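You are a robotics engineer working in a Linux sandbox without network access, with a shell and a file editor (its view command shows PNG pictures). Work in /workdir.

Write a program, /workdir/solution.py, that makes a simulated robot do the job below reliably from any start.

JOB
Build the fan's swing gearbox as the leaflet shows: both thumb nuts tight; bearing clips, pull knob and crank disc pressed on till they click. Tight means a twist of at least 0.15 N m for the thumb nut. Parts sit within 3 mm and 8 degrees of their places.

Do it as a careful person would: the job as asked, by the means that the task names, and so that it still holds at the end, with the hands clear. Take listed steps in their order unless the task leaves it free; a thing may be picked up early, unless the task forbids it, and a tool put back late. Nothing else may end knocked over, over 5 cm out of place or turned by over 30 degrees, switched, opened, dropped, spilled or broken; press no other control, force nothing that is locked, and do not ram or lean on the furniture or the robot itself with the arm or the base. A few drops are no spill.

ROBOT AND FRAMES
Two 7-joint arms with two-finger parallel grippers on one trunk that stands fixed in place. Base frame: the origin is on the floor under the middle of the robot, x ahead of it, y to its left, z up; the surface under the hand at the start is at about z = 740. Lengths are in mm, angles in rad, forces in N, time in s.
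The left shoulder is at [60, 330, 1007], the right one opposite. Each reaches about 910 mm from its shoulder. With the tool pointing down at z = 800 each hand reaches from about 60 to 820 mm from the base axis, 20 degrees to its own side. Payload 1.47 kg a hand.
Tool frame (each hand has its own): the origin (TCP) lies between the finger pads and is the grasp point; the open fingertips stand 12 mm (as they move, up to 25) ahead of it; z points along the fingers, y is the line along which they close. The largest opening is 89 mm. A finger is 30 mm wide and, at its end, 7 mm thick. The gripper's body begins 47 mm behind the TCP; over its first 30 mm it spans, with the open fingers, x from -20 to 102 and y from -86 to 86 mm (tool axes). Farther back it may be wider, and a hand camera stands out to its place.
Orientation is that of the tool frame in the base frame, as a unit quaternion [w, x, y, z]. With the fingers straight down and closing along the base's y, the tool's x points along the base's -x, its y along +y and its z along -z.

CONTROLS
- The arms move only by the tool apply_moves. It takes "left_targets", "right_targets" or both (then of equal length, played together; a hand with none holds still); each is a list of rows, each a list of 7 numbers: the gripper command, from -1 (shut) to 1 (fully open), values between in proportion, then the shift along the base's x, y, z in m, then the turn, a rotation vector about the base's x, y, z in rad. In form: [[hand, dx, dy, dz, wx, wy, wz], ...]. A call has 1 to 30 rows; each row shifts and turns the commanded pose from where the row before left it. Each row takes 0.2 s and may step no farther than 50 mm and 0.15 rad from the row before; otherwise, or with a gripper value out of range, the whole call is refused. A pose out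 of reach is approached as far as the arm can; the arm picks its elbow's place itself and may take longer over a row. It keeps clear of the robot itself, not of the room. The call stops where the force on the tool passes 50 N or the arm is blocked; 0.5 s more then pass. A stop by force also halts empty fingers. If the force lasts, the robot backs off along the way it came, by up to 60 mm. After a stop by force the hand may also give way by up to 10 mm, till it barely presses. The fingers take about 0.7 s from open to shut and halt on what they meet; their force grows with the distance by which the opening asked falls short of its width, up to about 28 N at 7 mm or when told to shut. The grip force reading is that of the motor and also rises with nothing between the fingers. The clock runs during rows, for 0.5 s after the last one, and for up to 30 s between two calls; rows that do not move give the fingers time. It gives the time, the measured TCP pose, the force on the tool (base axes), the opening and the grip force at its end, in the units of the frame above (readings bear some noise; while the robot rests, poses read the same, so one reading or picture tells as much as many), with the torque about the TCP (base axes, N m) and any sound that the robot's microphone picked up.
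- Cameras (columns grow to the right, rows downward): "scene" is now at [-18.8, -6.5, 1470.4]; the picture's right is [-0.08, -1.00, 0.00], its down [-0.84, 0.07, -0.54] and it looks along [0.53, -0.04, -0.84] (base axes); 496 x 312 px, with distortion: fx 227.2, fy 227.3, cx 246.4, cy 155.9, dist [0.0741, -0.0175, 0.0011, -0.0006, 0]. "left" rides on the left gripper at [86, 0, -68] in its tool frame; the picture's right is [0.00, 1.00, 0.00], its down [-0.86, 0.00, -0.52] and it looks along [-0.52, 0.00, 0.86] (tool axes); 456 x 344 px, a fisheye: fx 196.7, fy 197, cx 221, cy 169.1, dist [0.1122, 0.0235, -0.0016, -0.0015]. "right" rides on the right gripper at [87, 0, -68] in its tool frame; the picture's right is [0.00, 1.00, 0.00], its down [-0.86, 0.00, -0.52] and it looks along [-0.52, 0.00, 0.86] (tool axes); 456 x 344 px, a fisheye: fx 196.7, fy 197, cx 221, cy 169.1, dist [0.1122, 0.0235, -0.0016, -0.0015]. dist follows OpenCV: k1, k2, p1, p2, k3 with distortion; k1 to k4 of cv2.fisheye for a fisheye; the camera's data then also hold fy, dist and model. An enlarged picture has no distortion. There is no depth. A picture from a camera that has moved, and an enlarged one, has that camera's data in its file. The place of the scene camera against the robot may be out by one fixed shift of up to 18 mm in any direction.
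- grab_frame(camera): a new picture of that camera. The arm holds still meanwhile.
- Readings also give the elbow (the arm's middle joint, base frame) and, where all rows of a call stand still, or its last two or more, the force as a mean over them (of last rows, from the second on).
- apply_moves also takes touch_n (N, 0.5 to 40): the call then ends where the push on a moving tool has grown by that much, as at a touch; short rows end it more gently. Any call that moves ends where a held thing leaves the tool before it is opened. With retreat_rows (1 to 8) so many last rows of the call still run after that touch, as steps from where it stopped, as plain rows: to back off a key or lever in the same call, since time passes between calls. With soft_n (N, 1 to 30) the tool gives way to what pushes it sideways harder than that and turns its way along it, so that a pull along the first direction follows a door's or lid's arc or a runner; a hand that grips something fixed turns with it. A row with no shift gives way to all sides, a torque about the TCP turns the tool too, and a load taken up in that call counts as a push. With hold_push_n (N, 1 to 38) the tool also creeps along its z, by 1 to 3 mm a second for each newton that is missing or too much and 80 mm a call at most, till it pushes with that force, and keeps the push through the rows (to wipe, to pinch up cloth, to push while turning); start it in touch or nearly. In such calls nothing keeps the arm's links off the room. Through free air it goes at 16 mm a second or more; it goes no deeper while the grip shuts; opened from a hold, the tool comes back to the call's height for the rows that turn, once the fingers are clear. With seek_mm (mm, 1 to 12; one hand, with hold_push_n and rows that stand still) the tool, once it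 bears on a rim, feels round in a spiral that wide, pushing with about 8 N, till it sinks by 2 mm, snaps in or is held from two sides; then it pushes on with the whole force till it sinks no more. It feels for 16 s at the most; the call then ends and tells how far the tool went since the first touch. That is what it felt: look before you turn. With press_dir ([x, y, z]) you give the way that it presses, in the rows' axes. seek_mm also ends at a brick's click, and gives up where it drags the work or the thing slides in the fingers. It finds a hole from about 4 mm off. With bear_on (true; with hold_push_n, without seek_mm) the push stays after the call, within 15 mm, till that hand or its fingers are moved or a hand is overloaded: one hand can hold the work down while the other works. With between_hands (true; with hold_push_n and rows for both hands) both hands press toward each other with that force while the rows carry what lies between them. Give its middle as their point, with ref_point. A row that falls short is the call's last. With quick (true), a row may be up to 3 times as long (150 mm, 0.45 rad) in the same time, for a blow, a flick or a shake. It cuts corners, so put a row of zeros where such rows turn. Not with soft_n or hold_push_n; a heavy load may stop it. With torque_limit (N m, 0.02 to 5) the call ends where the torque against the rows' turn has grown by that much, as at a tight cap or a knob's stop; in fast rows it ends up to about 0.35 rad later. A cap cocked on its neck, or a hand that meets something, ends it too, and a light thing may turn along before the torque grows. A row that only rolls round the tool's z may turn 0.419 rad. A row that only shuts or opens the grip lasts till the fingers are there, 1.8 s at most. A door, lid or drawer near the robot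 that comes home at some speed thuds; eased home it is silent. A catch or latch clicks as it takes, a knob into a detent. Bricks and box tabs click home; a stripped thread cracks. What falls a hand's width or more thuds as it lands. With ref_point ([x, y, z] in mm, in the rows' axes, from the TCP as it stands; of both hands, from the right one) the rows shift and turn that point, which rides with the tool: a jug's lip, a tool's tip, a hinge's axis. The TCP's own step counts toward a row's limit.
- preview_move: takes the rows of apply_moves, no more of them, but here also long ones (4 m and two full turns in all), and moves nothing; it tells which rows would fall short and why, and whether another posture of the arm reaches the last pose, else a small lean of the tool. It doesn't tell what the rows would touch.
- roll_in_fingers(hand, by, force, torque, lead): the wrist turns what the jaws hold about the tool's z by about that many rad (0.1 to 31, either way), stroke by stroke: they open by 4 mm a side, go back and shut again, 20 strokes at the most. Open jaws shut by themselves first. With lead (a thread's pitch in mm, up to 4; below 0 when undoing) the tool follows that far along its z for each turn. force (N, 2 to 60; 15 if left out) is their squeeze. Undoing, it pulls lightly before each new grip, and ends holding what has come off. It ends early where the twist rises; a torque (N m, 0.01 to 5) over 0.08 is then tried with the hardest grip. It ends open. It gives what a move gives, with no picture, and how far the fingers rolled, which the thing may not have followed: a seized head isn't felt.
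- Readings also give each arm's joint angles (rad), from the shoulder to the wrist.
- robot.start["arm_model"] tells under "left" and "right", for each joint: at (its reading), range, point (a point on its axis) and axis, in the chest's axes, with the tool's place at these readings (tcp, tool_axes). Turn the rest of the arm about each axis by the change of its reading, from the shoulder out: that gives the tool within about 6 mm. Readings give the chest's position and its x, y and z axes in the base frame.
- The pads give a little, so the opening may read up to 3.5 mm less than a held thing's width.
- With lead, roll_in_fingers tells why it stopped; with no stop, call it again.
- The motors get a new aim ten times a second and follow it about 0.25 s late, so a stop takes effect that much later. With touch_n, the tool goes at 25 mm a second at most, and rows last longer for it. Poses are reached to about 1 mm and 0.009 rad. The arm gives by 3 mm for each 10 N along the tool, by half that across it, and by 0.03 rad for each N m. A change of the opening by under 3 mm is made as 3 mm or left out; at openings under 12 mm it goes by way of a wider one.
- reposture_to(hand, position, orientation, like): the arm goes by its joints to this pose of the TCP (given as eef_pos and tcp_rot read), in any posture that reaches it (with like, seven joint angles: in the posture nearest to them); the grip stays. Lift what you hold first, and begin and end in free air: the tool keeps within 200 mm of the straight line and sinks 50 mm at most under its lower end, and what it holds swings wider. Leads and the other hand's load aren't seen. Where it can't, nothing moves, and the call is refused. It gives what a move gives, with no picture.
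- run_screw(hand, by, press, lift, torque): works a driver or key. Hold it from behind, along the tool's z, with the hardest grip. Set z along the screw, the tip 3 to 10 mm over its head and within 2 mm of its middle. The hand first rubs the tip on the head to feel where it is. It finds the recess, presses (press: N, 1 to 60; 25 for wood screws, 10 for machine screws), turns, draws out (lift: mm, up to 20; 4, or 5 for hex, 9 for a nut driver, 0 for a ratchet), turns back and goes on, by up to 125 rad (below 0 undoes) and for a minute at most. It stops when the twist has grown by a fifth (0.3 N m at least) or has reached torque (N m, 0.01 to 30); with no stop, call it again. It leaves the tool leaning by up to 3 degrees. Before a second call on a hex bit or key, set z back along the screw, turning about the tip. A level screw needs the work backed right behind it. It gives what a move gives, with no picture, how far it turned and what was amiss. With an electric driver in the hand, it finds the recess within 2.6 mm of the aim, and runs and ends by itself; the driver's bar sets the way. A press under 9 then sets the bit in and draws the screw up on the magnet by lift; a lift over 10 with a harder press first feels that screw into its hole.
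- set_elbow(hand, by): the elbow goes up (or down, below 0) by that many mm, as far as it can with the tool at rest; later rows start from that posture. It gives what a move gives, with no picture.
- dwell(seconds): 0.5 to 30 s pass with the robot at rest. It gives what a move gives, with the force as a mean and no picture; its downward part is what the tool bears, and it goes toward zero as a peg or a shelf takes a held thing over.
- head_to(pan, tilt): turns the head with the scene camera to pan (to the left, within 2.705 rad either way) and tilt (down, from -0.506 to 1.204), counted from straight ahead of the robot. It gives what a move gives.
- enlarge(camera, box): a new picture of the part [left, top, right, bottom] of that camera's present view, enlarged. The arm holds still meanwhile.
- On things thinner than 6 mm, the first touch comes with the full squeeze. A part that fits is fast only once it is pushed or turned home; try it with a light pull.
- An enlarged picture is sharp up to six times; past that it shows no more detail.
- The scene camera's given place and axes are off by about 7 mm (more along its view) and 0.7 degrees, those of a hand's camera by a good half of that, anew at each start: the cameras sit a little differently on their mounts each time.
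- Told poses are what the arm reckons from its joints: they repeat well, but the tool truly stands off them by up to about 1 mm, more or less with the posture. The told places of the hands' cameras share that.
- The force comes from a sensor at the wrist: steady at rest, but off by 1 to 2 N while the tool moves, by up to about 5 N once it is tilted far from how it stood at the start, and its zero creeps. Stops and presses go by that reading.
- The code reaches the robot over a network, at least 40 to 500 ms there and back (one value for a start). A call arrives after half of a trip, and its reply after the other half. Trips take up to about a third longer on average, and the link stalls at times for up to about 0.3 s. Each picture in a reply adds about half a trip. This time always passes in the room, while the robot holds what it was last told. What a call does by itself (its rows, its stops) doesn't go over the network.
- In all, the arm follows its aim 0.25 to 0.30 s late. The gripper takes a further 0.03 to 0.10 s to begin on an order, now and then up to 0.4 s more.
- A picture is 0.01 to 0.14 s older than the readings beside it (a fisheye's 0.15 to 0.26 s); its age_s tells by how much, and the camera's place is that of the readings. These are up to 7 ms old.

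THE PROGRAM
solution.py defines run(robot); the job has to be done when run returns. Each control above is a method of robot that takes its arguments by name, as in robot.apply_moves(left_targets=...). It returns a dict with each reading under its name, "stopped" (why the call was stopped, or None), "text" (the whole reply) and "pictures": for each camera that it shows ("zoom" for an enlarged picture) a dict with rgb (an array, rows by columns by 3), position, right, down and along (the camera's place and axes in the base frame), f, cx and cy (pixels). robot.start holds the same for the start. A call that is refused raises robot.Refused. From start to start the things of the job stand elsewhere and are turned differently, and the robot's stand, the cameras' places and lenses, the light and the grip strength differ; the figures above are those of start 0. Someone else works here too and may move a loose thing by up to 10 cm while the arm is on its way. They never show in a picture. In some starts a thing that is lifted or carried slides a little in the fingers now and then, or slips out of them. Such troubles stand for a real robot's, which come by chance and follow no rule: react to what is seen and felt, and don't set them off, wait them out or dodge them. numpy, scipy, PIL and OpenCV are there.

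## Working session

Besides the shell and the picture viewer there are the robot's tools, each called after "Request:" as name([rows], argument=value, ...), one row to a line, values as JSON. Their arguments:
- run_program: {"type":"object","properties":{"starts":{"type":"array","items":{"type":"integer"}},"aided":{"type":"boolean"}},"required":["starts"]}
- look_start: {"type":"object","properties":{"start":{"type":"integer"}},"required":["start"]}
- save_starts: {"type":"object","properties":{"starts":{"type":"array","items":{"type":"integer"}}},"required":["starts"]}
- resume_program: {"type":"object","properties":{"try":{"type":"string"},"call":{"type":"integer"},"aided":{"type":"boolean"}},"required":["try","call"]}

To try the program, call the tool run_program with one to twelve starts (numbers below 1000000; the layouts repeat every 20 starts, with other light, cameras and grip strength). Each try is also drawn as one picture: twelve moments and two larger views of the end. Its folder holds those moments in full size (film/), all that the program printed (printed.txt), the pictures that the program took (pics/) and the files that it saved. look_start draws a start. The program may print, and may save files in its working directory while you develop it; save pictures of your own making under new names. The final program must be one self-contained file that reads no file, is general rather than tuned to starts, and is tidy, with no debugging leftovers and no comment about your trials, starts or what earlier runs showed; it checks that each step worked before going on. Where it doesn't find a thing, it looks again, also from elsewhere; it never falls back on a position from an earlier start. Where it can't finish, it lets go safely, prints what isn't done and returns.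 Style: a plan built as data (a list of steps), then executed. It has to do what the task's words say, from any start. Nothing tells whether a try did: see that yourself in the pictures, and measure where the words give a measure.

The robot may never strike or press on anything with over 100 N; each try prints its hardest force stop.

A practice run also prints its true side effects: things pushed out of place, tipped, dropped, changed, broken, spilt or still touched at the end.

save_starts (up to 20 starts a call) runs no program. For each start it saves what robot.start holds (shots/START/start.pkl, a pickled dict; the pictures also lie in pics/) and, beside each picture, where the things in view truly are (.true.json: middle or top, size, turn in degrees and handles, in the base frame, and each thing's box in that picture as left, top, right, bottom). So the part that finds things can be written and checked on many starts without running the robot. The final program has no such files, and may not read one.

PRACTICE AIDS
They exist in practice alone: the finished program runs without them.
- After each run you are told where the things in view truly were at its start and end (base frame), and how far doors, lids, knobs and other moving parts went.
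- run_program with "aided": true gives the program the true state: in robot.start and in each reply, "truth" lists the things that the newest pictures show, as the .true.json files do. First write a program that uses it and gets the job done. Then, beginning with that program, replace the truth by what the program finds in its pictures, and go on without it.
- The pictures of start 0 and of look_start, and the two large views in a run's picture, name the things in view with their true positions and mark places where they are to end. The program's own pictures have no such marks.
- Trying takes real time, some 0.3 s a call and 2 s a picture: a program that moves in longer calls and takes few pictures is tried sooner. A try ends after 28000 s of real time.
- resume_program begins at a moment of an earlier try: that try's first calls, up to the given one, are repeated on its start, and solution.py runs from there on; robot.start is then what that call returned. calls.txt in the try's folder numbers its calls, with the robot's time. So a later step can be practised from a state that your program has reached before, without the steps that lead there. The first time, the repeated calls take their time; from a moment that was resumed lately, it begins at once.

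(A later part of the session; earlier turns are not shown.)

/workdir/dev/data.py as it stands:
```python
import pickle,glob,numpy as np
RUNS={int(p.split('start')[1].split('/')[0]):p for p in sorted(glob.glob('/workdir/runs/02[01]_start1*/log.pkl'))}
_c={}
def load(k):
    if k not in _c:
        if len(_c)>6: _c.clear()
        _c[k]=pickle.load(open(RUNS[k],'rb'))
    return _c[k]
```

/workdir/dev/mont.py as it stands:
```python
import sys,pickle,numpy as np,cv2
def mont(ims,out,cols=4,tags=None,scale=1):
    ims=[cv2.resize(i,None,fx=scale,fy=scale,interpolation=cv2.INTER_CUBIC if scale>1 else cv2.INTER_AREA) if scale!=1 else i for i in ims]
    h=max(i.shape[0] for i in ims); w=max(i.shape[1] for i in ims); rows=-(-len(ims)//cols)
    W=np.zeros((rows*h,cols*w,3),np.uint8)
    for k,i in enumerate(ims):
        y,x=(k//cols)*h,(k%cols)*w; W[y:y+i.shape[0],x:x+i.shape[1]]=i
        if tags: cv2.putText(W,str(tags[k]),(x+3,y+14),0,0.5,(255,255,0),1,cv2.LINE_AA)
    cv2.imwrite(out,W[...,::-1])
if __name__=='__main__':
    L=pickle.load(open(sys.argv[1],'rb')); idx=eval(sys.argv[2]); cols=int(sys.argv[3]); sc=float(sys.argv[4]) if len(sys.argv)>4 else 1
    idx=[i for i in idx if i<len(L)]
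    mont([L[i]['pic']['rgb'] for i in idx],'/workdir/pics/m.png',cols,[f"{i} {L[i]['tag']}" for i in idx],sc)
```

```bash
cd /workdir && cat src/j_fit.py src/f_hand.py
```

```text
# ---------------------------------------------------------------- fitting the parts

@dataclass(eq=False)
class Seat:
    """Where a part belongs in the case's frame.

    Counted up from there, the part meets its counterpart at mouth, is surely in it below catch, and stays at proud
    until it is pressed or screwed home; the fingers may have to let go of it drop above that. It goes in from play
    off, along the case and across it (0: from anywhere); on a firm counterpart it may be rubbed round rub times as
    far. It counts as seated within the tolerance and the skew.
    """
    kind: Kind
    place: tuple
    mouth: float
    catch: float
    proud: float = 0.0
    drop: float = 0.0
    yaw: float = 0.0
    play: tuple = (1.6, 1.6)
    rub: float = 0.0
    tolerance: float = 2.5
    skew: float = 7 * DEG

    def pose(self, height):
        return shift(np.array(self.place) + Z * height) @ turn(Z * self.yaw)


class Fitter(Scout):
    """Carries out the steps of the job."""

    def __init__(self, robot):
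        super().__init__(robot)
        self.failed_picks = []
        self.early_touches = 0
        self.unchecked = None

    def fit(self, seat):
        """Puts a part in its seat, by way of a free spot on the board if it has to be turned over first."""
        bench = self.bench
        for _ in range(6):
            if self.hand.load:
                self.insert(seat)
            if self.unchecked is seat:
                self.measure(seat)
            if seat in bench.fitted:
                return
            thing = self.find(seat.kind)
            if self.sits(thing, seat):
                bench.forget(thing)
                bench.record(seat, thing)
                return
            grasp = choose_grasp(bench, self.hands, thing, self.seat_goals(seat), self.failed_picks)
            detour = Grasp()
            if grasp.cost > 7:
                detour = choose_grasp(bench, self.hands, thing, resting_goals(bench, seat.kind, thing.middle),
                                      self.failed_picks, grasp.cost - 4 * bool(grasp.hand))
            if detour.hand:
                self.pick(thing, detour)
                self.set_down()
            elif grasp.hand:
                self.pick(thing, grasp)
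            else:
                bench.forget(thing)
                self.last_place = thing.middle
                raise Setback(f"there is no way to grip the {seat.kind.name}")
        raise Setback(f"the {seat.kind.name} does not come to lie so that it can be fitted")

    def seated(self, seat, height=0.0):
        """A seat's part as it would be at a height over its place."""
        return Thing(seat.kind, self.bench.gearbox.pose @ seat.pose(height))

    def seat_goals(self, seat):
        poses = seat.kind.equivalents(self.seated(seat, seat.proud + seat.drop).pose)
        return poses, np.zeros(len(poses))

    def sits(self, thing, seat):
        """Whether a part is in a seat, pressed or screwed home or not."""
        home = self.seated(seat)
        miss = thing.middle - home.middle
        return (norm(miss[:2]) < seat.tolerance and -2 < miss[2] < seat.proud + 2
                and seat.kind.misfit(thing.pose, home.pose) < seat.skew)

    def pick(self, thing, grasp):
        hand = grasp.hand
        self.use(hand)
        hand.open_to(grasp.opening)
        thing.pose = grasp.part
        tool = thing.pose @ grasp.hold
        self.failed_picks.append(tool)
        self.spot(thing, thing.middle, tool)
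        way_out = unit(Z - tool[:3, 1] * tool[2, 1])
        tips = carry(tool, finger_shape(grasp.opening).points)[:, 2].min()
        over = shift(way_out * (thing.points[:, 2].max() + 4 - tips))
        self.lower_to(over @ thing.pose @ grasp.hold)
        self.glance(thing)
        self.bench.forget(thing)
        tool = thing.pose @ grasp.hold
        if hand.feel_to(tool):
            if gap_between(hand.pose, tool) > 2:
                raise Setback(f"the fingers met something on their way to the {thing.kind.name}")
            hand.follow([shift(Z * 1.2) @ hand.aim])
        hand.open_to(max(grasp.width - 7, 0))
        if not -3.5 < hand.opening - grasp.width < 1.5:
            hand.open_to(grasp.opening)
            raise Setback(f"the fingers did not shut on the {thing.kind.name}")
        hand.load = Thing(thing.kind, inverse(grasp.hold))
        hand.load = hand.load.moved(shift((carry(inverse(hand.pose), thing.middle) - hand.load.middle) * [1, 0, 1]))
        hand.follow(line(hand.aim, shift(way_out * 15) @ hand.aim, 4))
        self.rise()
        self.check_load()
        self.failed_picks.pop()

    def lower_to(self, tool):
        """Goes over a pose and comes down to it by feel."""
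        self.travel(self.raised(tool))
        if gap_between(self.hand.aim, tool) > 0.1 and self.hand.feel_to(tool, stride=5):
            raise Setback("something is in the way of the hand")

    def check_load(self):
        """Measures how the part lies in the fingers, where it may have slid."""
        hand = self.hand
        held = hand.load.moved(hand.pose)
        view = hand.look(held.middle, 2 * held.kind.shape.reach + 25, self.bench.near(held.middle, 45))
        seen = in_fingers(held, view, hand.pose @ shift(Z * (tip_reach(hand.opening) - 5)))
        hand.load = seen.moved(inverse(hand.pose))

    def release(self):
        hand = self.hand
        self.last_place = hand.load.moved(hand.pose).middle
        hand.load = None
        hand.open_to(hand.opening + RELEASE_GAP)
        hand.follow(line(hand.aim, shift(Z * 10) @ hand.aim, 5))
        self.rise()

    def set_down(self):
        """Puts the held part on a free spot of the board, upright if it can, and looks how it has come to lie.

        A part that touches down too early time and again is taken to have slid in the fingers.
        """
        hand, kind = self.hand, self.hand.load.kind
        goal = choose_goal(self.bench, hand, resting_goals(self.bench, kind, hand.pose[:3, 3]))
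        self.last_place = goal[:3, 3]
        self.lower_to(shift(Z * 25) @ goal @ inverse(hand.load.pose))
        self.check_load()
        hand.feel_to(shift(-Z * 3) @ goal @ inverse(hand.load.pose), touch=2, stride=2)
        if hand.load.moved(hand.pose).lowest > BOARD_Z + 5.5 + 9 * self.early_touches:
            self.early_touches += 1
            raise Setback(f"something lies where the {kind.name} was to be put down")
        self.early_touches = 0
        self.release()
        self.inspect(self.last_place, kind)

    def insert(self, seat):
        """Brings the held part over its seat and lowers it by feel, trying round about if it meets the rim."""
        hand, gearbox = self.hand, self.bench.gearbox
        goal = choose_goal(self.bench, hand, self.seat_goals(seat))
        home = shift(-Z * (seat.proud + seat.drop)) @ inverse(gearbox.pose) @ goal

        def tool(height):
            return gearbox.pose @ shift(Z * height) @ home @ inverse(hand.load.pose)

        def height():
            return hand.pose[2, 3] - tool(0)[2, 3]
        self.spot(gearbox, carry(gearbox.pose, seat.place), tool(0))
        self.travel(self.raised(tool(seat.mouth + 5)))
        self.check_load()
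        self.lower_to(tool(seat.mouth + 5))
        self.glance(gearbox, strictness=1.7)
        self.check_load()
        lowest = seat.proud + seat.drop
        nudges = np.unique(grid((4, 4, 0), 1) * [*seat.play, 0], axis=0) @ gearbox.pose[:3, :3].T
        for nudge in map(shift, sorted(nudges, key=lambda way: norm(way) + 0.3 * abs(way @ hand.pose[:3, 1]))[:13]):
            clear = shift(Z * max(seat.mouth + 3.5 - height(), 0)) @ hand.aim
            hand.follow([clear] + line(clear, nudge @ tool(seat.mouth + 2.5), 5) + [nudge @ tool(seat.mouth + 2.5)])
            hand.feel_to(nudge @ tool(lowest - 2.5), stride=2.5)
            if seat.rub and height() > max(seat.mouth - 3, seat.catch):
                self.rub(seat)
                hand.feel_to(shift(Z * (lowest - 2.5 - height())) @ hand.aim, stride=2.5)
            for twist in np.array([0, 0.05, -0.1, 0.075]) * (seat.kind.round_about is Z):
                if lowest + 1.5 < height() < seat.mouth - 3:
                    axis = carry(hand.aim, hand.load.middle)
                    eased = with_point_at(turn(Z * twist), axis, axis + hand.force * [0.15, 0.15, 0]) @ hand.aim
                    hand.follow([shift(Z) @ eased] * 2)
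                    hand.feel_to(shift(Z * (lowest - 1.5 - height())) @ eased, touch=5, stride=2.5)
            if height() < seat.catch:
                self.bench.record(seat, self.seated(seat, seat.proud))
                self.unchecked = seat
                return self.release()
        raise Setback(f"the {seat.kind.name} does not go into its seat")

    def rub(self, seat):
        """Moves the load round on the rim that it has met, bearing down lightly."""
        hand = self.hand
        angles = np.linspace(0.3, 4 * np.pi, 44)
        ways = np.c_[np.cos(angles), np.sin(angles), 0 * angles] * ramp(angles, -2, 7)[:, None] * [*seat.play, 0]
        ways = seat.rub * ways @ self.bench.gearbox.pose[:3, :3].T
        pressed = shift(-Z * 1.5) @ hand.aim
        hand.follow([pressed] + [shift(way) @ pressed for way in ways] + [pressed])

    def measure(self, seat):
        """Looks whether a part is in its seat, and records how it sits there."""
        bench = self.bench
        self.unchecked = seat
        self.last_place = self.seated(seat).middle
        views = self.views_of(self.last_place, 190 if seat.kind is COVER else 110, (150, 180), ([50, 120],))
        guesses = []
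        for part in (None, self.seated(seat)):
            bench.record(seat, part)
            guesses.append(track(bench.gearbox, views, 6, (1, 1, 0.1, 0, 0, 0.03)))
        gearbox = max(guesses, key=lambda guess: evidence(guess, views)[0])
        if not borne_out(gearbox, views, 0.75):
            raise Setback("the gearbox is not where it was")
        bench.gearbox.pose = gearbox.pose
        bench.record(seat, None)
        self.unchecked = None
        for view in views:
            view.screens.append(bench.gearbox)
        fits = [refine(self.seated(seat, height), views, [0.5, 0.5, 1, 0.03, 0.03, 0.05], 2)
                for height in np.arange(0, seat.proud + 1, 2)]
        seen = turned_to_pin(max(fits, key=lambda fit: evidence(fit, views)[0]), views)
        edges, colour, _ = evidence(seen, views)
        coloured = seat.kind.colour not in ("grey", "white", "black")
        if not self.sits(seen, seat) or edges < 0.3 or (coloured and colour < 0.3):
            raise Setback(f"the {seat.kind.name} is not in its seat")
        bench.record(seat, seen)

    def height_in(self, seat):
        """How far a fitted part was last seen to be over its final place."""
        return self.bench.fitted[seat].pose[2, 3] - seat.place[2]

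    def reach_over(self, seat, tips, opening):
        """Brings the fingertips, pointing down, to a height over a seat."""
        bench, balls = self.bench, hand_balls(opening)
        hold = shift(Z * (tips + tip_reach(opening))) @ attitude(0)
        targets = bench.gearbox.pose @ seat.pose(0) @ SPINS, np.zeros(len(SPINS))
        rated = []
        for hand in self.hands:
            change = np.array([hand is not self.hand], float)
            rated.append((*rate_holds(bench, hand, targets, hold[None], change, balls, COST_LIMIT, 0), hand))
        cost, poses, hand = min(rated, key=lambda choice: choice[0][0])
        if cost[0] > COST_LIMIT:
            raise Setback(f"no hand gets at the {seat.kind.name}")
        local = inverse(bench.gearbox.pose) @ poses[0] @ hold
        self.use(hand)
        hand.open_to(opening)
        self.spot(bench.gearbox, carry(bench.gearbox.pose, seat.place), bench.gearbox.pose @ local)
        self.travel(self.raised(bench.gearbox.pose @ local))
        self.glance(bench.gearbox)
        self.lower_to(bench.gearbox.pose @ local)

    def clicked(self):
        return any("snap" in sound for sound in self.sounds)

    def press(self, seat, face, opening=0.0):
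        """Presses a part home with the fingertips on its face, harder and harder till it clicks."""
        self.fit(seat)
        if not self.clicked():
            self.reach_over(seat, face + seat.proud + 4, opening)
            hand = self.hand
            at_rest = hand.force
            if hand.feel_to(shift(-Z * 8) @ hand.aim, stride=2):
                touching = hand.aim
                for wanted in (10, 17, 24, 30, 36, 40, 42, 42):
                    hand.follow([shift((hand.force - at_rest - Z * wanted) * [0.15, 0.15, 0.3]) @ hand.aim] * 3)
                    if self.clicked() or hand.pose[2, 3] < touching[2, 3] - 5:
                        break
                hand.follow(line(hand.aim, touching, 6) + [shift(Z * 4) @ touching])
            self.rise()
        if not self.clicked():
            self.bench.record(seat, None)
            raise Setback(f"the {seat.kind.name} did not click")
        self.bench.record(seat, self.seated(seat))
        self.sounds.clear()

    def screw_down(self, seat):
        """Spins a nut down its stud, to a little short of the cover."""
        self.fit(seat)
        height = self.height_in(seat)
        if height > 2.7:
            self.reach_over(seat, height + 3, 31)
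            for _ in range(2):
                if self.hand.spin(np.pi * min(height - 0.8, 5.6) / NUT_PITCH, NUT_PITCH):
                    break
            self.rise()
            self.measure(seat)
        if self.height_in(seat) > 2.7:
            raise Setback(f"the {seat.kind.name} is not down yet")

    def tighten(self, seat):
        """Turns a nut on, slowly lest the case turn along, till it bears more than the twist that counts as tight."""
        self.screw_down(seat)
        self.reach_over(seat, 4, 31)
        tight_strokes = 0
        for _ in range(12):
            twist = self.hand.wring(WELL_TIGHT)
            tight_strokes += twist > TIGHT
            if twist > WELL_TIGHT or tight_strokes == 3:
                break
        self.rise()
        self.measure(seat)
        if not tight_strokes:
            raise Setback(f"the {seat.kind.name} is not tight yet")

    def recover(self):
        """After a setback: gets the hand free, looks at what has changed, and puts down a badly held part."""
        hand, gearbox = self.hand, self.bench.gearbox
        before = gearbox.pose
        if hand.slipped:
            self.last_place, hand.slipped = carry(hand.pose, hand.slipped.middle), None
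        self.rise()
        if self.last_place is not None:
            self.review(self.last_place)
        if gap_between(before, gearbox.pose) < 3:
            self.bench.record(self.unchecked, None)
            self.unchecked = None
            if hand.load:
                self.set_down()

    def stand_clear(self):
        """Puts down whatever is still held, and parks the working hand."""
        for _ in range(3):
            with self.trying("stand clear"):
                if self.hand.load:
                    self.rise()
                    self.set_down()
                return self.travel(self.hand.parking)


# ---------------------------------------------------------------- cameras and hands

class Camera:
    """One of the robot's cameras, with what has been learned about its mounting and its colour cast."""

    def __init__(self, robot, name):
        self.robot = robot
        self.name = name
        self.lens = robot.start["pictures"][name]
        self.correction = np.eye(4)
        self.gains = np.ones(3)

    def look(self, pose, point, size, screens=()):
        """An enlarged view, size mm wide, of a point; pose is the camera's as the robot tells it."""
        lens = self.lens
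        matrix = np.array([[lens["f"], 0, lens["cx"]], [0, lens["fy"], lens["cy"]], [0, 0, 1]])
        rim = carry(inverse(pose @ self.correction), point) + size / 2 * np.array([-X, -Y, X, Y])
        project = cv2.fisheye.projectPoints if lens["model"] == "fisheye" else cv2.projectPoints
        pixels = project(rim[None], 0 * X, 0 * X, matrix, np.array(lens["dist"], float))[0].reshape(4, 2)
        limits = np.array(lens["rgb"].shape[1::-1])
        first = np.clip(pixels.min(0), 0, limits - 30)
        box = np.r_[first, np.clip(pixels.max(0), first + 30, limits)].tolist()
        picture = self.robot.enlarge(camera=self.name, box=box)["pictures"]["zoom"]
        return View(picture, self.correction, self.gains, screens)

    def balance(self, view):
        """Takes out the colour cast, by the board's blue in a view."""
        blue = view.rgb[(view.rgb[..., 2] > 1.15 * view.rgb[..., 0]) & (view.rgb[..., 1] > 50)]
        if len(blue) > 2000:
            self.gains = self.gains * BOARD_BLUE / np.median(blue / blue[:, 1:2], 0)


def line(start, end, stride, sweep=None):
    """Poses from start (left out) to end, in a straight line; sweep is the turn about the vertical."""
    if sweep is None:
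        sweep = wrap(yaw_of(end) - yaw_of(start))
    lean = rotvec(inverse(start) @ turn(-Z * sweep) @ end)
    way = end[:3, 3] - start[:3, 3]
    count = 1 + int(max(norm(way) / stride, (abs(sweep) + norm(lean)) / 0.145))
    return [with_point_at(turn(Z * sweep * s) @ start @ turn(lean * s), 0 * X, start[:3, 3] + way * s)
            for s in np.arange(1, count + 1) / count]


def gap_between(a, b):
    """How far apart two tool poses are, a turn counted as the way of a point 50 mm off."""
    return max(norm(a[:3, 3] - b[:3, 3]), 50 * norm(rotvec(inverse(a) @ b)))


class Hand:
    """Moves one hand and keeps its latest readings. load is what it holds, in the tool's frame."""

    def __init__(self, robot, side, sounds):
        self.robot = robot
        self.side = side
        self.sense = MIRROR[side][1, 1]
        self.shoulder = carry(MIRROR[side], SHOULDER)
        self.parking = MIRROR[side] @ shift([380, -560, 1020]) @ attitude(1.2) @ MIRROR[side]
        self.sounds = sounds
        self.note(robot.start)
        self.easy_joints = self.joints
        self.aim = self.pose
        self.grip = self.opening
        self.load = self.slipped = None
        self.missed = []
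        self.camera = Camera(robot, side)
        self.mount = inverse(self.pose) @ camera_pose(self.camera.lens)

    def note(self, reply):
        def reading(name):
            return np.array(reply[f"{self.side}_{name}"], float)
        self.pose = shift(reading("eef_pos")) @ turn(Rotation.from_quat(np.roll(reading("tcp_rot"), -1)).as_rotvec())
        self.opening = float(reading("opening"))
        self.force = reading("ft_force")
        self.torque = reading("ft_torque")
        self.joints = reading("joint angles")
        self.sounds += [row for row in reply["text"].splitlines() if row.startswith("heard")]
        return reply

    def look(self, point, size, screens=()):
        fingers = Thing(Kind("fingers", "black", finger_shape(round(self.opening, 1))), self.pose)
        return self.camera.look(self.pose @ self.mount, point, size, [fingers, *screens])

    def load_hides(self, points):
        """Whether the load is in the way of the camera's sight of points in the tool's frame."""
        return self.load and self.load.hides(points, self.mount[:3, 3]).any()

    def follow(self, path, **options):
        """Moves through the poses, one row each. Returns why it was stopped, or None."""
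        for first in range(0, len(path), 30):
            poses = [self.aim] + path[first:first + 30]
            grip = np.clip(2 * self.grip / FULL_OPENING - 1, -1, 1)
            rows = [np.r_[grip, (b[:3, 3] - a[:3, 3]) / 1000, rotvec(b @ inverse(a))].tolist()
                    for a, b in zip(poses, poses[1:])]
            stopped = self.note(self.robot.apply_moves(**{f"{self.side}_targets": rows}, **options))["stopped"]
            self.aim = self.pose if stopped else poses[-1]
            if self.load and self.opening < self.grip + 1.5:
                self.slipped, self.load = self.load, None
                raise Setback(f"the {self.slipped.kind.name} slipped from the fingers")
            if stopped:
                return stopped
        return None

    def open_to(self, opening):
        if abs(opening - self.grip) > 0.3:
            self.grip = opening
            self.follow([self.aim] * 2)

    def move(self, path):
        """Moves through free air. True if the tool ends where it should."""
        goal = path[-1]
        for attempt in range(4):
            stopped = self.follow(path + [goal])
            if stopped:
                raise Setback(f"the {self.side} hand was stopped: {stopped}")
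            miss = gap_between(self.pose, goal)
            if miss < 0.9 + 0.5 * attempt:
                return True
            if miss > 4:
                self.note(self.robot.set_elbow(hand=self.side, by=200))
            elif attempt == 0:
                self.follow([goal] * 2)
            self.aim = self.pose
            path = line(self.aim, goal, 20)
        return False

    def untangle(self):
        """Unwinds the wrist, takes the hand high up, and there brings the arm into an easy posture by its joints."""
        place = self.parking[:3, 3] * [1, 0.5, 1] + Z * 40
        level = upright(self.aim, self.aim[2, 3] + 30) @ turn(-Z * 0.4 * self.sense * self.joints[6])
        above = upright(level, place[2])
        there = with_point_at(above, 0 * X, place)
        self.follow(line(self.aim, level, 30) + line(level, above, 30) + line(above, there, 30))
        orientation = np.roll(Rotation.from_matrix(self.parking[:3, :3]).as_quat(), 1)
        self.note(self.robot.reposture_to(hand=self.side, position=place.tolist(),
                                          orientation=orientation.tolist(), like=self.easy_joints.tolist()))
        self.aim = self.pose

    def strain(self, pose):
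        """How hard a tool pose is for the arm; the more so over or under one that it did not get to."""
        near = [gap_between(shift(Z * (missed[2, 3] - pose[2, 3])) @ pose, missed) < 25 for missed in self.missed]
        return posture(self.side, pose)[0] + 8 * sum(near)

    def feel_to(self, goal, touch=3.0, stride=4.0):
        """Moves slowly in a straight line till it touches something. True if it did."""
        touched = self.follow(line(self.aim, goal, stride), touch_n=touch) is not None
        if not touched and gap_between(self.pose, goal) > 5:
            self.fall_short(goal)
        return touched

    def spin(self, by, lead):
        """Turns what is between the fingers, stroke by stroke. Returns why it was stopped, or None."""
        stopped = self.note(self.robot.roll_in_fingers(hand=self.side, by=float(by), force=20, lead=lead))["stopped"]
        self.aim, self.grip = self.pose, self.opening
        return stopped

    def wring(self, twist):
        """One slow stroke to the right with the hardest grip; once that gets hard, it goes on in small steps till the
        twist (N m) is borne. The readings jitter, so the third greatest counts as what is borne; it is returned."""
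        back = self.sense * self.joints[6] + 0.75
        self.move(line(self.aim, self.aim @ turn(-Z * back), 5, back))
        start, opening, idle, felt = self.aim, self.grip, self.torque[2], [0.0] * 3
        self.open_to(0)
        if self.follow([start @ turn(Z * 0.05 * row) for row in range(30)], torque_limit=twist / 2):
            while sorted(felt)[-3] < twist and len(felt) < 25:
                self.follow([self.aim @ turn(Z * 0.025)] * 3)
                felt.append(self.torque[2] - idle)
        self.open_to(opening)
        self.follow([with_point_at(self.aim, 0 * X, start[:3, 3])])
        return sorted(felt)[-3]

    def fall_short(self, goal):
        self.aim = self.pose
        self.missed.append(goal)
        raise Setback(f"the {self.side} hand does not get to its goal")

    def sweep_to(self, goal):
        """The turn about the vertical that leads to the goal without winding up the wrist."""
        swing_round = wrap(heading(goal[:3, 3] - self.shoulder) - heading(self.pose[:3, 3] - self.shoulder))
        likely = swing_round + self.sense * (self.joints[6] - posture(self.side, goal)[1])
        return likely + wrap(yaw_of(goal) - yaw_of(self.aim) - likely)
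```

```bash
cd /workdir && cat src/b_kin.py src/h_plan.py src/y_plan.py src/z_run.py; ls tries | tail -14; ls tries/*040*303* | head
```

```text
# ---------------------------------------------------------------- the arms' reach
# Written for the right arm; the left one is its mirror image.

SHOULDER = np.array([60.0, -330.0, 1007.0])
UPPER_ARM = np.array([52.5, 0.0, 293.0])
FOREARM = np.array([-77.5, 0.0, 342.5])
WRIST_TO_TOOL = np.array([-76.0, 0.0, 247.0])
WRIST_ROLLS = np.tile(np.linspace(-2.9, 2.9, 150), 2)
MIRROR = {"right": np.eye(4), "left": np.diag([1.0, -1.0, 1.0, 1.0])}


def about(axis, angles):
    """One rotation matrix for each angle, about axis 1 (y) or 2 (z)."""
    a, b = (axis + 1) % 3, (axis + 2) % 3
    out = np.zeros((len(angles), 3, 3))
    out[:, axis, axis] = 1
    out[:, a, a] = out[:, b, b] = np.cos(angles)
    out[:, b, a] = np.sin(angles)
    out[:, a, b] = -np.sin(angles)
    return out


def strains(pose):
    """For each of WRIST_ROLLS, how strained the arm is with its tool in a pose (inf where it cannot be)."""
    q7 = WRIST_ROLLS
    flipped = np.arange(len(q7)) >= len(q7) / 2
    hand = pose[:3, :3] @ about(2, np.pi - q7)
    reach = pose[:3, 3] - hand @ WRIST_TO_TOOL - SHOULDER
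    a, b = norm(UPPER_ARM), norm(FOREARM)
    bend = (norm(reach) ** 2 - a * a - b * b) / (2 * a * b)
    q4 = np.arccos(np.clip(bend, -1, 1)) + angle_between(UPPER_ARM, FOREARM)
    back4 = -(about(1, -q4) @ UPPER_ARM + FOREARM)
    back6 = -np.einsum("nij,ni->nj", hand, reach)
    sine = -back6[:, 1] / back4[:, 0]
    q5 = np.arcsin(np.clip(sine, -1, 1))
    q5 = wrap(np.where(flipped, np.pi - q5, q5))
    q6 = wrap(np.arctan2(np.cos(q5) * back4[:, 0], back4[:, 2]) - np.arctan2(back6[:, 0], back6[:, 2]))
    elbow = hand @ about(1, -q6) @ about(2, -q5) @ about(1, -q4) @ UPPER_ARM
    outward = unit(np.cross(reach, Z))
    swivel = np.arctan2((elbow * outward).sum(1), (elbow * np.cross(outward, unit(reach))).sum(1))
    slack = np.c_[q4 - 0.55, 3.159 - q4, q6 + 1.658, 3.054 - np.abs(q7)]
    near_head = np.maximum(elbow[:, 1] - 0.3 * elbow[:, 0] - 120, 0) / 25
    strain = 2 * swivel ** 2 + 0.15 * q5 ** 2 + 8 * np.square(np.maximum(0.45 - slack, 0)).sum(1) + near_head ** 2
    untwisted = np.abs(q5) < min(0.6 + 2.6 * angle_between(pose[:3, 2], -Z), 2.4)
    wrist_ahead = reach[:, :2] @ unit((pose[:3, 3] - SHOULDER)[:2]) > 90
    valid = ((np.abs(bend) < 1) & (np.abs(sine) < 1) & (slack.min(1) > 0.08) & wrist_ahead
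             & (np.abs(swivel) < 0.8) & untwisted & (reach[:, 2] + SHOULDER[2] > pose[2, 3] + 100))
    across_trunk = max(pose[1, 3] - min(100, pose[0, 3] - 250), 0) / 100
    return np.where(valid, strain + across_trunk ** 2, np.inf)


def levelled(tool, shoulder):
    """The tool pointing straight down at its height, drawn in or out to where the arm can hold it so."""
    out = (tool[:3, 3] - shoulder) * [1, 1, 0]
    return shift(unit(out) * np.clip(norm(out), 230, 670) - out) @ upright(tool, tool[2, 3])


def posture(side, pose):
    """The strain of the easiest posture for a tool pose, and its last joint's angle.

    The tool gets there from higher up, where it is tilted; the wrist stays on the side where it was before that.
    """
    pose = MIRROR[side] @ pose @ MIRROR[side]
    above = shift(Z * max(850 - pose[2, 3], 0)) @ pose
    level = strains(levelled(above, SHOULDER))
    before = WRIST_ROLLS[level.argmin()]
    steep = tilt_of(pose) > 35 * DEG
    same_side = (WRIST_ROLLS * before > 0) & (abs(before) > 0.65) if steep else np.abs(WRIST_ROLLS - before) < 1.5
    high, low = np.where(same_side, [strains(above), strains(pose)], np.inf)
    return max(level.min(), high.min(), low.min()) * (1 + steep), WRIST_ROLLS[low.argmin()]


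# ---------------------------------------------------------------- choosing grips

COST_LIMIT = 22.0
RELEASE_GAP = 5.0


@dataclass
class Grasp:
    """A way to pick a part up: the part's pose as it is taken to be, and the tool's pose in the part's frame."""
    cost: float = COST_LIMIT
    hand: Hand = None
    part: np.ndarray = None
    hold: np.ndarray = None
    width: float = 0.0
    opening: float = 0.0


@lru_cache(maxsize=None)
def pad_holds(width, zs, half_x, pitch):
    """Tool poses, pitched about the closing line, whose pads bear on a patch of a part, and how poorly they do."""
    patch = np.array(list(itertools.product(np.linspace(-half_x, half_x, 9), [0], np.linspace(*zs, 15))))
    tool = shift(patch.mean(0)) @ attitude(0, pitch)
    tips = grid((12, 0, 14), 1) * [1.5, 0, 1]
    x, _, z = np.moveaxis(carry(inverse(tool), patch) - tips[:, None], -1, 0)
    inside = 4.9 - corner_distance(np.abs(x) - 10.9, z + 4.9)
    weights = ramp(inside, 0, 1.5) + 1e-9
    weights /= weights.sum(1, keepdims=True)
    length = np.sqrt(12 * np.abs(weights @ np.square(patch).sum(1) - np.square(weights @ patch).sum(1)))
    depth = inside.max(1)
    firm = (depth > 1.5) & (length > 2.2)
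    holds = np.array([tool @ shift(tip - Z * tip_reach(width)) for tip in tips[firm]])
    return holds, 5 / length[firm] + 4 / depth[firm] + np.square(tips[firm] / [20, 1, 30]).sum(1)


@lru_cache(maxsize=None)
def working_balls(width, opening):
    """The room that the hand needs to shut from an opening to a width."""
    shut, wide = hand_balls(width), hand_balls(opening)
    return np.r_[shut[shut[:, 3] == 0], wide + np.outer(wide[:, 3] > 0, [0, 0, 0, 3])]


def leaning_cost(tools):
    tilt, roll = tilt_of(tools) / DEG, np.arcsin(np.minimum(np.abs(tools[..., 2, 1]), 1)) / DEG
    return np.where((tilt > -33) & (tilt < 62) & (roll < 35), (tilt / 45) ** 2 + (roll / 12) ** 2, np.inf)


def rate_holds(bench, hand, targets, holds, costs, balls, limit, slack, without=None):
    """For each hold, its cost with the part at the best of the targets, and that target's pose.

    targets is a pair of poses and their own costs.
    Holds that cost over the limit, or slack more than the best, get inf.
    """
    poses, rough = targets[0], targets[1] + leaning_cost(targets[0] @ holds[0])
    best, chosen = np.full(len(holds), np.inf), np.zeros(len(holds), int)
    for index in np.argsort(rough):
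        bar = np.minimum(best, min(limit, best.min() + slack)) - 0.05
        if (costs + rough[index] >= bar).all():
            break
        total = costs + rough[index] + 0.6 * hand.strain(poses[index] @ holds[costs.argmin()])
        hopeful = np.flatnonzero(total < bar)
        gaps = bench.clearance(balls, poses[index] @ holds[hopeful], without)
        total = total[hopeful] + 2 / np.maximum(gaps, 1e-3) - 0.5
        better = (total < bar[hopeful]) & (gaps > 0.3)
        best[hopeful[better]], chosen[hopeful[better]] = total[better], index
    return best, poses[chosen]


def choose_grasp(bench, hands, thing, goals, failed, limit=COST_LIMIT):
    """The best way to pick a thing up so that it can be put at one of the goals; failed lists tool poses to shun."""
    starts = thing.kind.equivalents(thing.pose)
    families = []
    for grip, pitch in itertools.product(thing.kind.grips, np.arange(-180, 180, 7.5) * DEG):
        holds, costs = pad_holds(grip.width, grip.zs, grip.half_x, pitch)
        hold = grip.frame @ holds[costs.argmin()]
        shunned = np.array([sum(2.5 * (gap_between(tool, other) < 20) for other in failed) for tool in starts @ hold])
        bound = costs.min() + leaning_cost(starts @ hold).min() + (goals[1] + leaning_cost(goals[0] @ hold)).min()
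        families += [(bound + extra, grip, grip.width + gap, holds, costs + extra, shunned)
                     for gap, extra in ((14, 0), (7, 1))]
    best = Grasp(limit)
    for bound, grip, opening, holds, costs, shunned in sorted(families, key=lambda family: family[0]):
        holds = grip.frame @ holds
        for hand in hands if bound < best.cost - 0.6 else ():
            picked, parts = rate_holds(bench, hand, (starts, shunned), holds, costs,
                                       working_balls(grip.width, opening), best.cost, 5, thing)
            placed, _ = rate_holds(bench, hand, goals, holds, picked,
                                   working_balls(grip.width, grip.width + RELEASE_GAP), best.cost, 0, thing)
            index = placed.argmin()
            if placed[index] < best.cost:
                best = Grasp(placed[index], hand, parts[index], holds[index], grip.width, opening)
    return best


def choose_goal(bench, hand, goals):
    """The goal that a hand gets its load to most easily; it may have to let go a little above it."""
    balls = working_balls(round(hand.opening), round(hand.opening) + RELEASE_GAP)
    for lift in (0, 1.5, 3):
        cost, poses = rate_holds(bench, hand, (shift(Z * lift) @ goals[0], goals[1]),
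                                 inverse(hand.load.pose)[None], np.zeros(1), balls, COST_LIMIT, 0)
        if cost[0] < COST_LIMIT:
            return shift(-Z * lift) @ poses[0]
    raise Setback(f"the {hand.load.kind.name} cannot be put there as it is held")


def resting_goals(bench, kind, place):
    """Poses on free spots of the board from which a part settles upright or, at a cost, on its side or head."""
    poses, costs = [], []
    for spot, up in itertools.product(bench.free_spots(place, kind.shape.reach + 60), kind.ups):
        thing = Thing(kind, turn(Y * np.pi) if up[2] < 0 else swing(up, Z)).set_at(0 * X)
        feet = thing.points[thing.points[:, 2] < 0.3]
        tipping = [(np.cross(Z, way), np.arctan2((feet @ way).max(), thing.middle[2])) for way in (X, -X, Y, -Y)]
        unsteady = max(angle for _, angle in tipping) < 15 * DEG
        leans = [(0, thing)] + [(2 * share, thing.turned(turn(axis * angle * share)).set_at(0 * X))
                                for axis, angle in tipping if angle > 15 * DEG for share in (0.25, 0.5)]
        for there in shift(spot) @ SPINS:
            onward = 15 * unsteady if up is Z else 8 - 4 * up[2] + min(3, strain_to_right(kind, there @ thing.pose))
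            poses += [there @ leaning.pose for _, leaning in leans]
            costs += [onward + cost for cost, _ in leans]
    ends = kind.symmetries if kind.round_about is not Z else kind.symmetries[::1 + kind.same_inverted]
    return np.concatenate([np.array(poses) @ end for end in ends]), np.tile(costs, len(ends))


def strain_to_right(kind, pose):
    """How hard it is for either arm to take a lying part so that it can stand it up."""
    tools = [pose @ same @ grip.frame @ attitude(0, 67 * DEG)
             for same in kind.symmetries for grip in kind.grips if grip.frame[2, 2] > 0.9]
    return min([posture(side, tool)[0] for tool in tools if leaning_cost(tool) < 1 for side in MIRROR], default=np.inf)


# ---------------------------------------------------------------- the job

WORM_SEAT = Seat(WORM, (WORM_X, 0, 13.6), mouth=8.2, catch=6.9, drop=5.5, rub=1.2)
CLIP_SEATS = [Seat(CLIP, (WORM_X, y, 14.25), mouth=4.5, catch=2.9, proud=1, yaw=90 * DEG,
                   play=(0.5, 0), rub=4, tolerance=1.4) for y in (BEARING_Y, -BEARING_Y)]
AXLE_SEATS = [Seat(kind, (x, 0, 2), mouth=7.7, catch=2.2, rub=1.2)
              for kind, x in ((BRASS_AXLE, IDLER_X), (STEEL_AXLE, CLUTCH_X), (STEEL_AXLE, CRANK_X))]
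WHEEL_SEAT = Seat(WHEEL, (CLUTCH_X, 0, 9.67), mouth=46.3, catch=40, drop=4)
DOUBLE_GEAR_SEAT = Seat(DOUBLE_GEAR, (IDLER_X, 0, 9.67), mouth=26.3, catch=20)
SPACER_SEAT = Seat(SPACER, (CRANK_X, 0, 9.67), mouth=46.3, catch=40)
RED_GEAR_SEAT = Seat(RED_GEAR, (CRANK_X, 0, 26.5), mouth=29.5, catch=23)
SLEEVE_SEAT = Seat(SLEEVE, (CLUTCH_X, 0, 26.67), mouth=29.3, catch=23)
COVER_SEAT = Seat(COVER, (0, 0, 14), mouth=19.3, catch=13, rub=2.3)
NUT_SEATS = [Seat(NUT, (x, 0, 40.7), mouth=12.3, catch=9.4, proud=6.5, rub=1.2) for x in (-STUD_X, STUD_X)]
KNOB_SEAT = Seat(KNOB, (CLUTCH_X, 0, 41), mouth=15, catch=9, proud=1, rub=1.2)
CRANK_SEAT = Seat(CRANK, (CRANK_X, 0, 41), mouth=15, catch=9, proud=1, rub=1.2, skew=4.5 * DEG)


@dataclass
class Step:
    words: str
    action: callable
    arguments: tuple


PLAN = [
    Step("lay the worm in its bearings", Fitter.fit, (WORM_SEAT,)),
    Step("put on the first bearing clip", Fitter.fit, (CLIP_SEATS[0],)),
    Step("press the first bearing clip home", Fitter.press, (CLIP_SEATS[0], 11.8)),
    Step("put on the second bearing clip", Fitter.fit, (CLIP_SEATS[1],)),
    Step("press the second bearing clip home", Fitter.press, (CLIP_SEATS[1], 11.8)),
    Step("put in the brass axle", Fitter.fit, (AXLE_SEATS[0],)),
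    Step("put in the first steel axle", Fitter.fit, (AXLE_SEATS[1],)),
    Step("put in the second steel axle", Fitter.fit, (AXLE_SEATS[2],)),
    Step("put on the worm wheel", Fitter.fit, (WHEEL_SEAT,)),
    Step("put on the double gear", Fitter.fit, (DOUBLE_GEAR_SEAT,)),
    Step("put on the spacer", Fitter.fit, (SPACER_SEAT,)),
    Step("put on the red gear", Fitter.fit, (RED_GEAR_SEAT,)),
    Step("put on the clutch sleeve", Fitter.fit, (SLEEVE_SEAT,)),
    Step("put on the cover", Fitter.fit, (COVER_SEAT,)),
    Step("put on the first thumb nut", Fitter.fit, (NUT_SEATS[0],)),
    Step("tighten the first thumb nut", Fitter.tighten, (NUT_SEATS[0],)),
    Step("put on the second thumb nut", Fitter.fit, (NUT_SEATS[1],)),
    Step("tighten the second thumb nut", Fitter.tighten, (NUT_SEATS[1],)),
    Step("put on the pull knob", Fitter.fit, (KNOB_SEAT,)),
    Step("press the pull knob home", Fitter.press, (KNOB_SEAT, 28.9)),
    Step("put on the crank disc", Fitter.fit, (CRANK_SEAT,)),
    Step("press the crank disc home", Fitter.press, (CRANK_SEAT, 9.8, 13)),
]


def carry_out(fitter, step, attempts=8):
    for attempt in range(attempts):
        if attempt:
            with fitter.trying("make a fresh start"):
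                fitter.recover()
        with fitter.trying(step.words):
            return step.action(fitter, *step.arguments)
    raise CannotFinish(f"{attempts} attempts to {step.words} failed")


def run(robot):
    fitter = Fitter(robot)
    to_do = list(PLAN)
    try:
        fitter.get_ready()
        while to_do:
            carry_out(fitter, to_do[0])
            to_do.pop(0)
    except Exception as trouble:
        print(f"Stopped: {trouble}. Not done: {'; '.join(step.words for step in to_do)}.")
    if fitter.bench:
        fitter.stand_clear()ls: cannot access 'tries': No such file or directory
ls: cannot access 'tries/*040*303*': No such file or directory
```

```bash
cd /workdir && ls; cat dev/rng.sh; cat dev/lib.py; cat dev/harness.py
```

```text
__pycache__
bak
dev
pics
runs
shots
solution.py
src
start0
#!/bin/bash
# rng.sh run t0 t1 [grep -v pattern]
awk -v a=$2 -v b=$3 '$1>=a && $1<=b' /workdir/runs/${1/s/_start}/out.txt | grep -v "${4:-ZZZZ}" | sed 's/  */ /g; s/\[ /[/g; s/ c[0-9]* / /' | cut -c1-${W:-150}
import glob,sys,time,pickle
exec(compile(''.join(open(f).read() for f in sorted(glob.glob('/workdir/src/*.py'))),'/workdir/dev/_all.py','exec'))
open('/workdir/dev/_all.py','w').write(''.join(open(f).read() for f in sorted(glob.glob('/workdir/src/*.py'))))
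from data import *
from mont import mont
np.set_printoptions(precision=2,suppress=True,linewidth=200)
cv2.setNumThreads(1)
BY={k.name:k for k in KINDS}
def draw(view,things,crop=None,size=300,colour=(255,0,255)):
    """crop: (centre3d, mm)"""
    if crop is not None:
        c=view.project(np.array(crop[0],float)); h=crop[1]/2*view.scale(np.array(crop[0],float))
    else: c=view.size/2; h=view.size.max()/2
    s=size/(2*h); M=np.array([[s,0,-(c[0]-h)*s],[0,s,-(c[1]-h)*s]])
    im=cv2.warpAffine(np.clip(view.rgb,0,255).astype(np.uint8),M,(size,size),flags=cv2.INTER_CUBIC)
    for t in things:
        if t is None: continue
        for p in Outline(view,t).pixels:
            q=np.round(M@np.r_[p,1]).astype(int)
            if 0<=q[0]<size and 0<=q[1]<size: im[q[1],q[0]]=colour; im[q[1],max(q[0]-1,0)]=colour
    return im
def truth_of(L):
    T=[]
    for e in [L[0]['start']]+L:
        for t in e['truth'] or []:
            if not any(u['name']==t['name'] and norm(np.subtract(u['centre'],t['centre']))<20 for u in T): T.append(t)
    return T
try:
    CAL=pickle.load(open('/workdir/dev/cal.pkl','rb')); BLUE=pickle.load(open('/workdir/dev/blue.pkl','rb'))
except Exception: pass
def VW(k,e,screens=()): return View(e['pic'],CAL[k,e['hand']],BOARD_BLUE/BLUE[k,e['hand']],screens)
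def case_of(L):
    red=[t for t in truth_of(L) if 'red gear' in t['name']][0]; return np.array([red['centre'][0]+135,red['centre'][1]+145,748])
# ---- new-format logs
ALL={**BY,**{k.name:k for k in (CASE,BOARD,FIXTURES,LEAFLET)}}
def nlog(name):
    p=glob.glob('/workdir/runs/%s*/log.pkl'%name); assert len(p)>=1,p
    return pickle.load(open(sorted(p,key=len)[0],'rb'))
def gearbox_of(e,pose):
    b=Bench(None,None,Thing(CASE,pose))
    for i,(n,p) in enumerate(e['fitted']): b.record(i,Thing(ALL[n],pose@p))
    return b.gearbox
def thing_of(e,n,p):
    if n=='fingers': return Thing(Kind('fingers','black',finger_shape(round(e['opening'],1))),p)
    if n=='gearbox': return gearbox_of(e,p)
    return Thing(ALL[n],p)
def NV(e):
    p=dict(e['pic']); p['rgb']=cv2.imdecode(p['rgb'],1)[...,::-1]
    v=View(p,e['correction'],e['gains'],[thing_of(e,*s) for s in e['screens']]); v.truth=e['truth']; return v
def ntruth(L):
    T=[]
    for e in L:
        for t in e['truth'] or []:
            if not any(u['name']==t['name'] and norm(np.subtract(u['centre'],t['centre']))<20 for u in T): T.append(t)
    return T

import re
def bench_of_run(run,L):
    r=[x for x in open('/workdir/runs/%s/out.txt'%run) if 'SURVEY' in x][0]
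    m=re.search(r'board \[(.*?)\] (\S+) leaflet \[(.*?)\] (\S+)',r)
    f=lambda k,a,b: Thing(k,shift(np.array(a.split(),float))@turn(Z*float(b)*DEG))
    board=f(BOARD,m[1],m[2])
    return Bench(board,f(LEAFLET,m[3],m[4]),Thing(CASE,board.pose@shift([35,0,0])@turn(-Z*np.pi/2)))


# ================================================================ development logging
import pickle,time,traceback,builtins,sys
OUT=open('out.txt','w'); LOG=[]; TRUTH={}; T0=time.time(); CLOCK=[0,0]
np.set_printoptions(precision=2,suppress=True,linewidth=200)
def say(*a): builtins.print('%4.0f c%d v%d'%(CLOCK[0],CLOCK[1],len(LOG)-1),*[round(float(x),2) if isinstance(x,(float,np.floating)) else x for x in a],file=OUT,flush=True)
def print(*a):
    say('PRINT',*a)
    if str(a[0]).startswith('Stopped'): say(traceback.format_exc())
class Spy:
    def __init__(s,r): s._r=r; s.start=r.start; s.Refused=r.Refused; s.last=None
    def __getattr__(s,n):
        def f(**k):
            if n in ('set_elbow','reposture_to'):
                h=[h for h in CREW.hands if h.side==k['hand']][0]; say(n,h.side,'aim',pd(h.aim),'is',pd(h.pose),h.joints,'q7 %.2f'%posture(h.side,h.aim)[1])
            if time.time()-T0>LIMIT: raise RuntimeError('dev time limit')
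            r=getattr(s._r,n)(**k); s.last=r; CLOCK[0]=r.get('time_s',CLOCK[0]); CLOCK[1]+=1
            for row in r['text'].splitlines():
                if row.startswith('heard'): say('HEARD',row)
            if r.get('stopped') and 'changed by as much' not in r['stopped']: say('STOPPED',n,r['stopped'][:150])
            if 'torque_limit' in k: say('TWIST',[(r[h+'_ft_torque'],r[h+'_ft_force'],r[h+'_opening'],r[h+'_gripper_force']) for h in ('left','right') if h+'_targets' in k],'before',CREW.hand.torque)
            if 'seek_mm' in k: say('SEEK',[x[:260] for x in r['text'].splitlines() if not x.startswith(('left','right','chest','head ','time'))][:3])
            if n=='roll_in_fingers': say('ROLL',k,[x for x in r['text'].splitlines() if not x.startswith(('left','right','chest','head ','time'))][:4],r[k['hand']+'_ft_torque'],r[k['hand']+'_eef_pos'],[x for x in r if 'roll' in x])
            return r
        return f
_look=Camera.look
def look(self,pose,point,size,screens=()):
    v=_look(self,pose,point,size,screens); r=self.robot.last; p=dict(r['pictures']['zoom']); p['rgb']=cv2.imencode('.jpg',p['rgb'][...,::-1],[1,96,cv2.IMWRITE_JPEG_SAMPLING_FACTOR,cv2.IMWRITE_JPEG_SAMPLING_FACTOR_444])[1]
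    f=sys._getframe(1); tag=[]
    while f and len(tag)<2:
        if f.f_code.co_name not in ('look','views_of','w','wide_view'): tag.append(f.f_code.co_name)
        f=f.f_back
    v.index=len(LOG); v.truth=r.get('truth') or []; h=[h for h in CREW.hands if h.side==self.name]
    LOG.append(dict(tag=tag[0],pic=p,hand=self.name,correction=self.correction,gains=self.gains,screens=[(t.kind.name,t.pose) for t in screens],truth=v.truth,P=np.array(point),size=size,fits=[],
        pose=h[0].pose if h else None,opening=h[0].opening if h else 0,load=(h[0].load.kind.name,h[0].load.pose) if h and h[0].load else None,fitted=[(t.kind.name,t.pose) for t in CREW.bench.fitted.values()] if CREW.bench else []))
    return v
Camera.look=look
def err(t,views):
    n='gear case' if t.kind.name=='gearbox' else t.kind.name; m=carry(t.pose,CASE.shape.middle) if n=='gear case' else t.middle
    T=[u for v in views for u in v.truth if n in u['name']]
    return np.round(min((m-u['centre'] for u in T),key=norm),1) if T else '?'
def desc(t,views):
    for v in views: LOG[v.index]['fits'].append((t.kind.name,t.pose))
    return '%s at %s lean %.0f yaw %.1f err %s ev %s'%(t.kind.name,np.round(t.middle,1),t.kind.lean(t.pose)/DEG,heading(t.pose[:3,1])/DEG-90,err(t,views),np.array(evidence(t,views)))
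def hook(owner,name,after):
    f=owner[name] if isinstance(owner,dict) else getattr(owner,name)
    def w(*a,**k):
        t=time.time(); r=f(*a,**k); after(r,time.time()-t,*a); return r
    if isinstance(owner,dict): owner[name]=w
    else: setattr(owner,name,w)
G=globals()
hook(G,'locate',lambda r,t,*a: r[1] and say('  locate',desc(r[1],a[1]),'merit %.1f'%r[0],'OK' if borne_out(r[1],a[1]) else 'no','%.1fs'%t))
hook(G,'track',lambda r,t,*a: say('  track',LOG[-1]['tag'],desc(r,a[1]),'moved',r.middle-a[0].middle))
hook(G,'level_fit',lambda r,t,*a: say('  level_fit',desc(r,[a[1]]),'%.1fs'%t))
hook(G,'loose_fit',lambda r,t,*a: say('  loose_fit',desc(r,[a[1]]),'%.1fs'%t))
hook(G,'hand_eye',lambda r,t,*a: say('hand_eye',r[0][:3,3],rotvec(r[0])*1e3,r[1][:3,3],r[2]))
hook(Scout,'survey',lambda r,t,s,*a: say('SURVEY missing',[k.name for k in s.missing()],'board',s.bench.board.pose[:3,3],heading(s.bench.board.pose[:3,0])/DEG,'leaflet',s.bench.leaflet.pose[:3,3],heading(s.bench.leaflet.pose[:3,0])/DEG,'%.0fs'%t))
_init=Scout.__init__
def init(s,*a): 
    global CREW; CREW=s; _init(s,*a)
Scout.__init__=init
def pd(p): return '%s yaw %.0f tilt %.0f'%(np.round(p[:3,3],1),yaw_of(p)/DEG,tilt_of(p)/DEG)
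def gd(g):
    if not g.hand: return 'none'
    return '%.2f %s w%.0f o%.0f pitch %.0f tip %s tool %s'%(g.cost,g.hand.side,g.width,g.opening,tilt_of(g.hold)/DEG,carry(g.hold,Z*tip_reach(g.width)).round(1),pd(g.part@g.hold))
def incase(h):
    if not CREW.bench: return ''
    p=inverse(CREW.bench.gearbox.pose)@h.pose@(h.load.pose if h.load else shift(Z*tip_reach(h.opening)))
    return ('part %s low %.1f'%(np.round(Thing(h.load.kind,p).middle,1),Thing(h.load.kind,p).lowest)) if h.load else 'tips %s'%np.round(p[:3,3],1)
def rel(a,b,frame): return '%s pitch %.1f'%(np.round((b.middle-a.middle)@frame[:3,:3],1),rotvec(b.pose@inverse(a.pose))@frame[:3,1]/DEG)
hook(G,'choose_grasp',lambda r,t,*a: say(' grasp',a[2].kind.name,gd(r),'%.1fs'%t))
hook(G,'choose_goal',lambda r,t,*a: say(' goal',pd(r@inverse(a[1].load.pose)),'lean %.0f'%(a[1].load.kind.lean(r)/DEG),'%.1fs'%t))
hook(Hand,'feel_to',lambda r,t,h,goal,*a: say('  feel','TOUCH' if r else 'free',incase(h),'miss',np.round(h.pose[:3,3]-goal[:3,3],1),'F',h.force))
hook(Hand,'open_to',lambda r,t,h,o: abs(h.opening-o)>1 and say('  opening',h.opening,'asked',o,'N',h.robot.last.get(h.side+'_gripper_force')))
def _cl(seen,t,held,view,pads):
    LOG[view.index]['fits'].append((seen.kind.name,seen.pose))
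    say('  load',rel(held,seen,pads),np.array(evidence(seen,[view])),'err',err(seen,[view]))
hook(G,'in_fingers',_cl)
_sits=Fitter.sits
def sits(s,thing,seat):
    r=_sits(s,thing,seat)
    if sys._getframe(1).f_code.co_name=='measure':
        v=sys._getframe(1).f_locals['views']; home=Thing(seat.kind,s.bench.gearbox.pose@seat.pose(0)); desc(thing,v)
        say(' MEASURE',seat.kind.name,r,'miss',np.round((thing.middle-home.middle)@s.bench.gearbox.pose[:3,:3],1),'ang %.1f'%(seat.kind.misfit(thing.pose,home.pose)/DEG),'ev',np.array(evidence(thing,v)),'err',err(thing,v))
    return r
Fitter.sits=sits
_co=carry_out
def carry_out(f,step): say('STEP',step.words,'real %.0f cpu %.0f'%(time.time()-T0,time.process_time())); _co(f,step)
_follow=Hand.follow
def follow(h,path,**k):
    r=_follow(h,path,**k)
    f=sys._getframe(1)
    if f.f_code.co_name=='wring': h.debug_felt=(f.f_locals['idle'],f.f_locals['felt'][3:])
    if not k and norm(h.force)>7: say('  force',h.force,incase(h))
    return r
Hand.follow=follow
hook(Hand,'wring',lambda r,t,h,tw: say('  WRING',r,tw,h.joints[6],incase(h),h.debug_felt[0],np.array(h.debug_felt[1]),'after',h.torque,[x for x in h.robot.last if 'mean' in x]))
hook(Fitter,'rub',lambda r,t,s,seat: say('  RUBBED',incase(s.hand),s.hand.force))
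import os,re
LIMIT=9000
say('cwd',os.getcwd())
def setup(robot): pass
_run=run
def run(robot):
    try: setup(robot); _run(Spy(robot))
    except Exception: say('CRASH',traceback.format_exc()); builtins.print('CRASH')
    finally:
        say('END real %.0f cpu %.0f'%(time.time()-T0,time.process_time())); pickle.dump(LOG,open('log.pkl','wb'))
```

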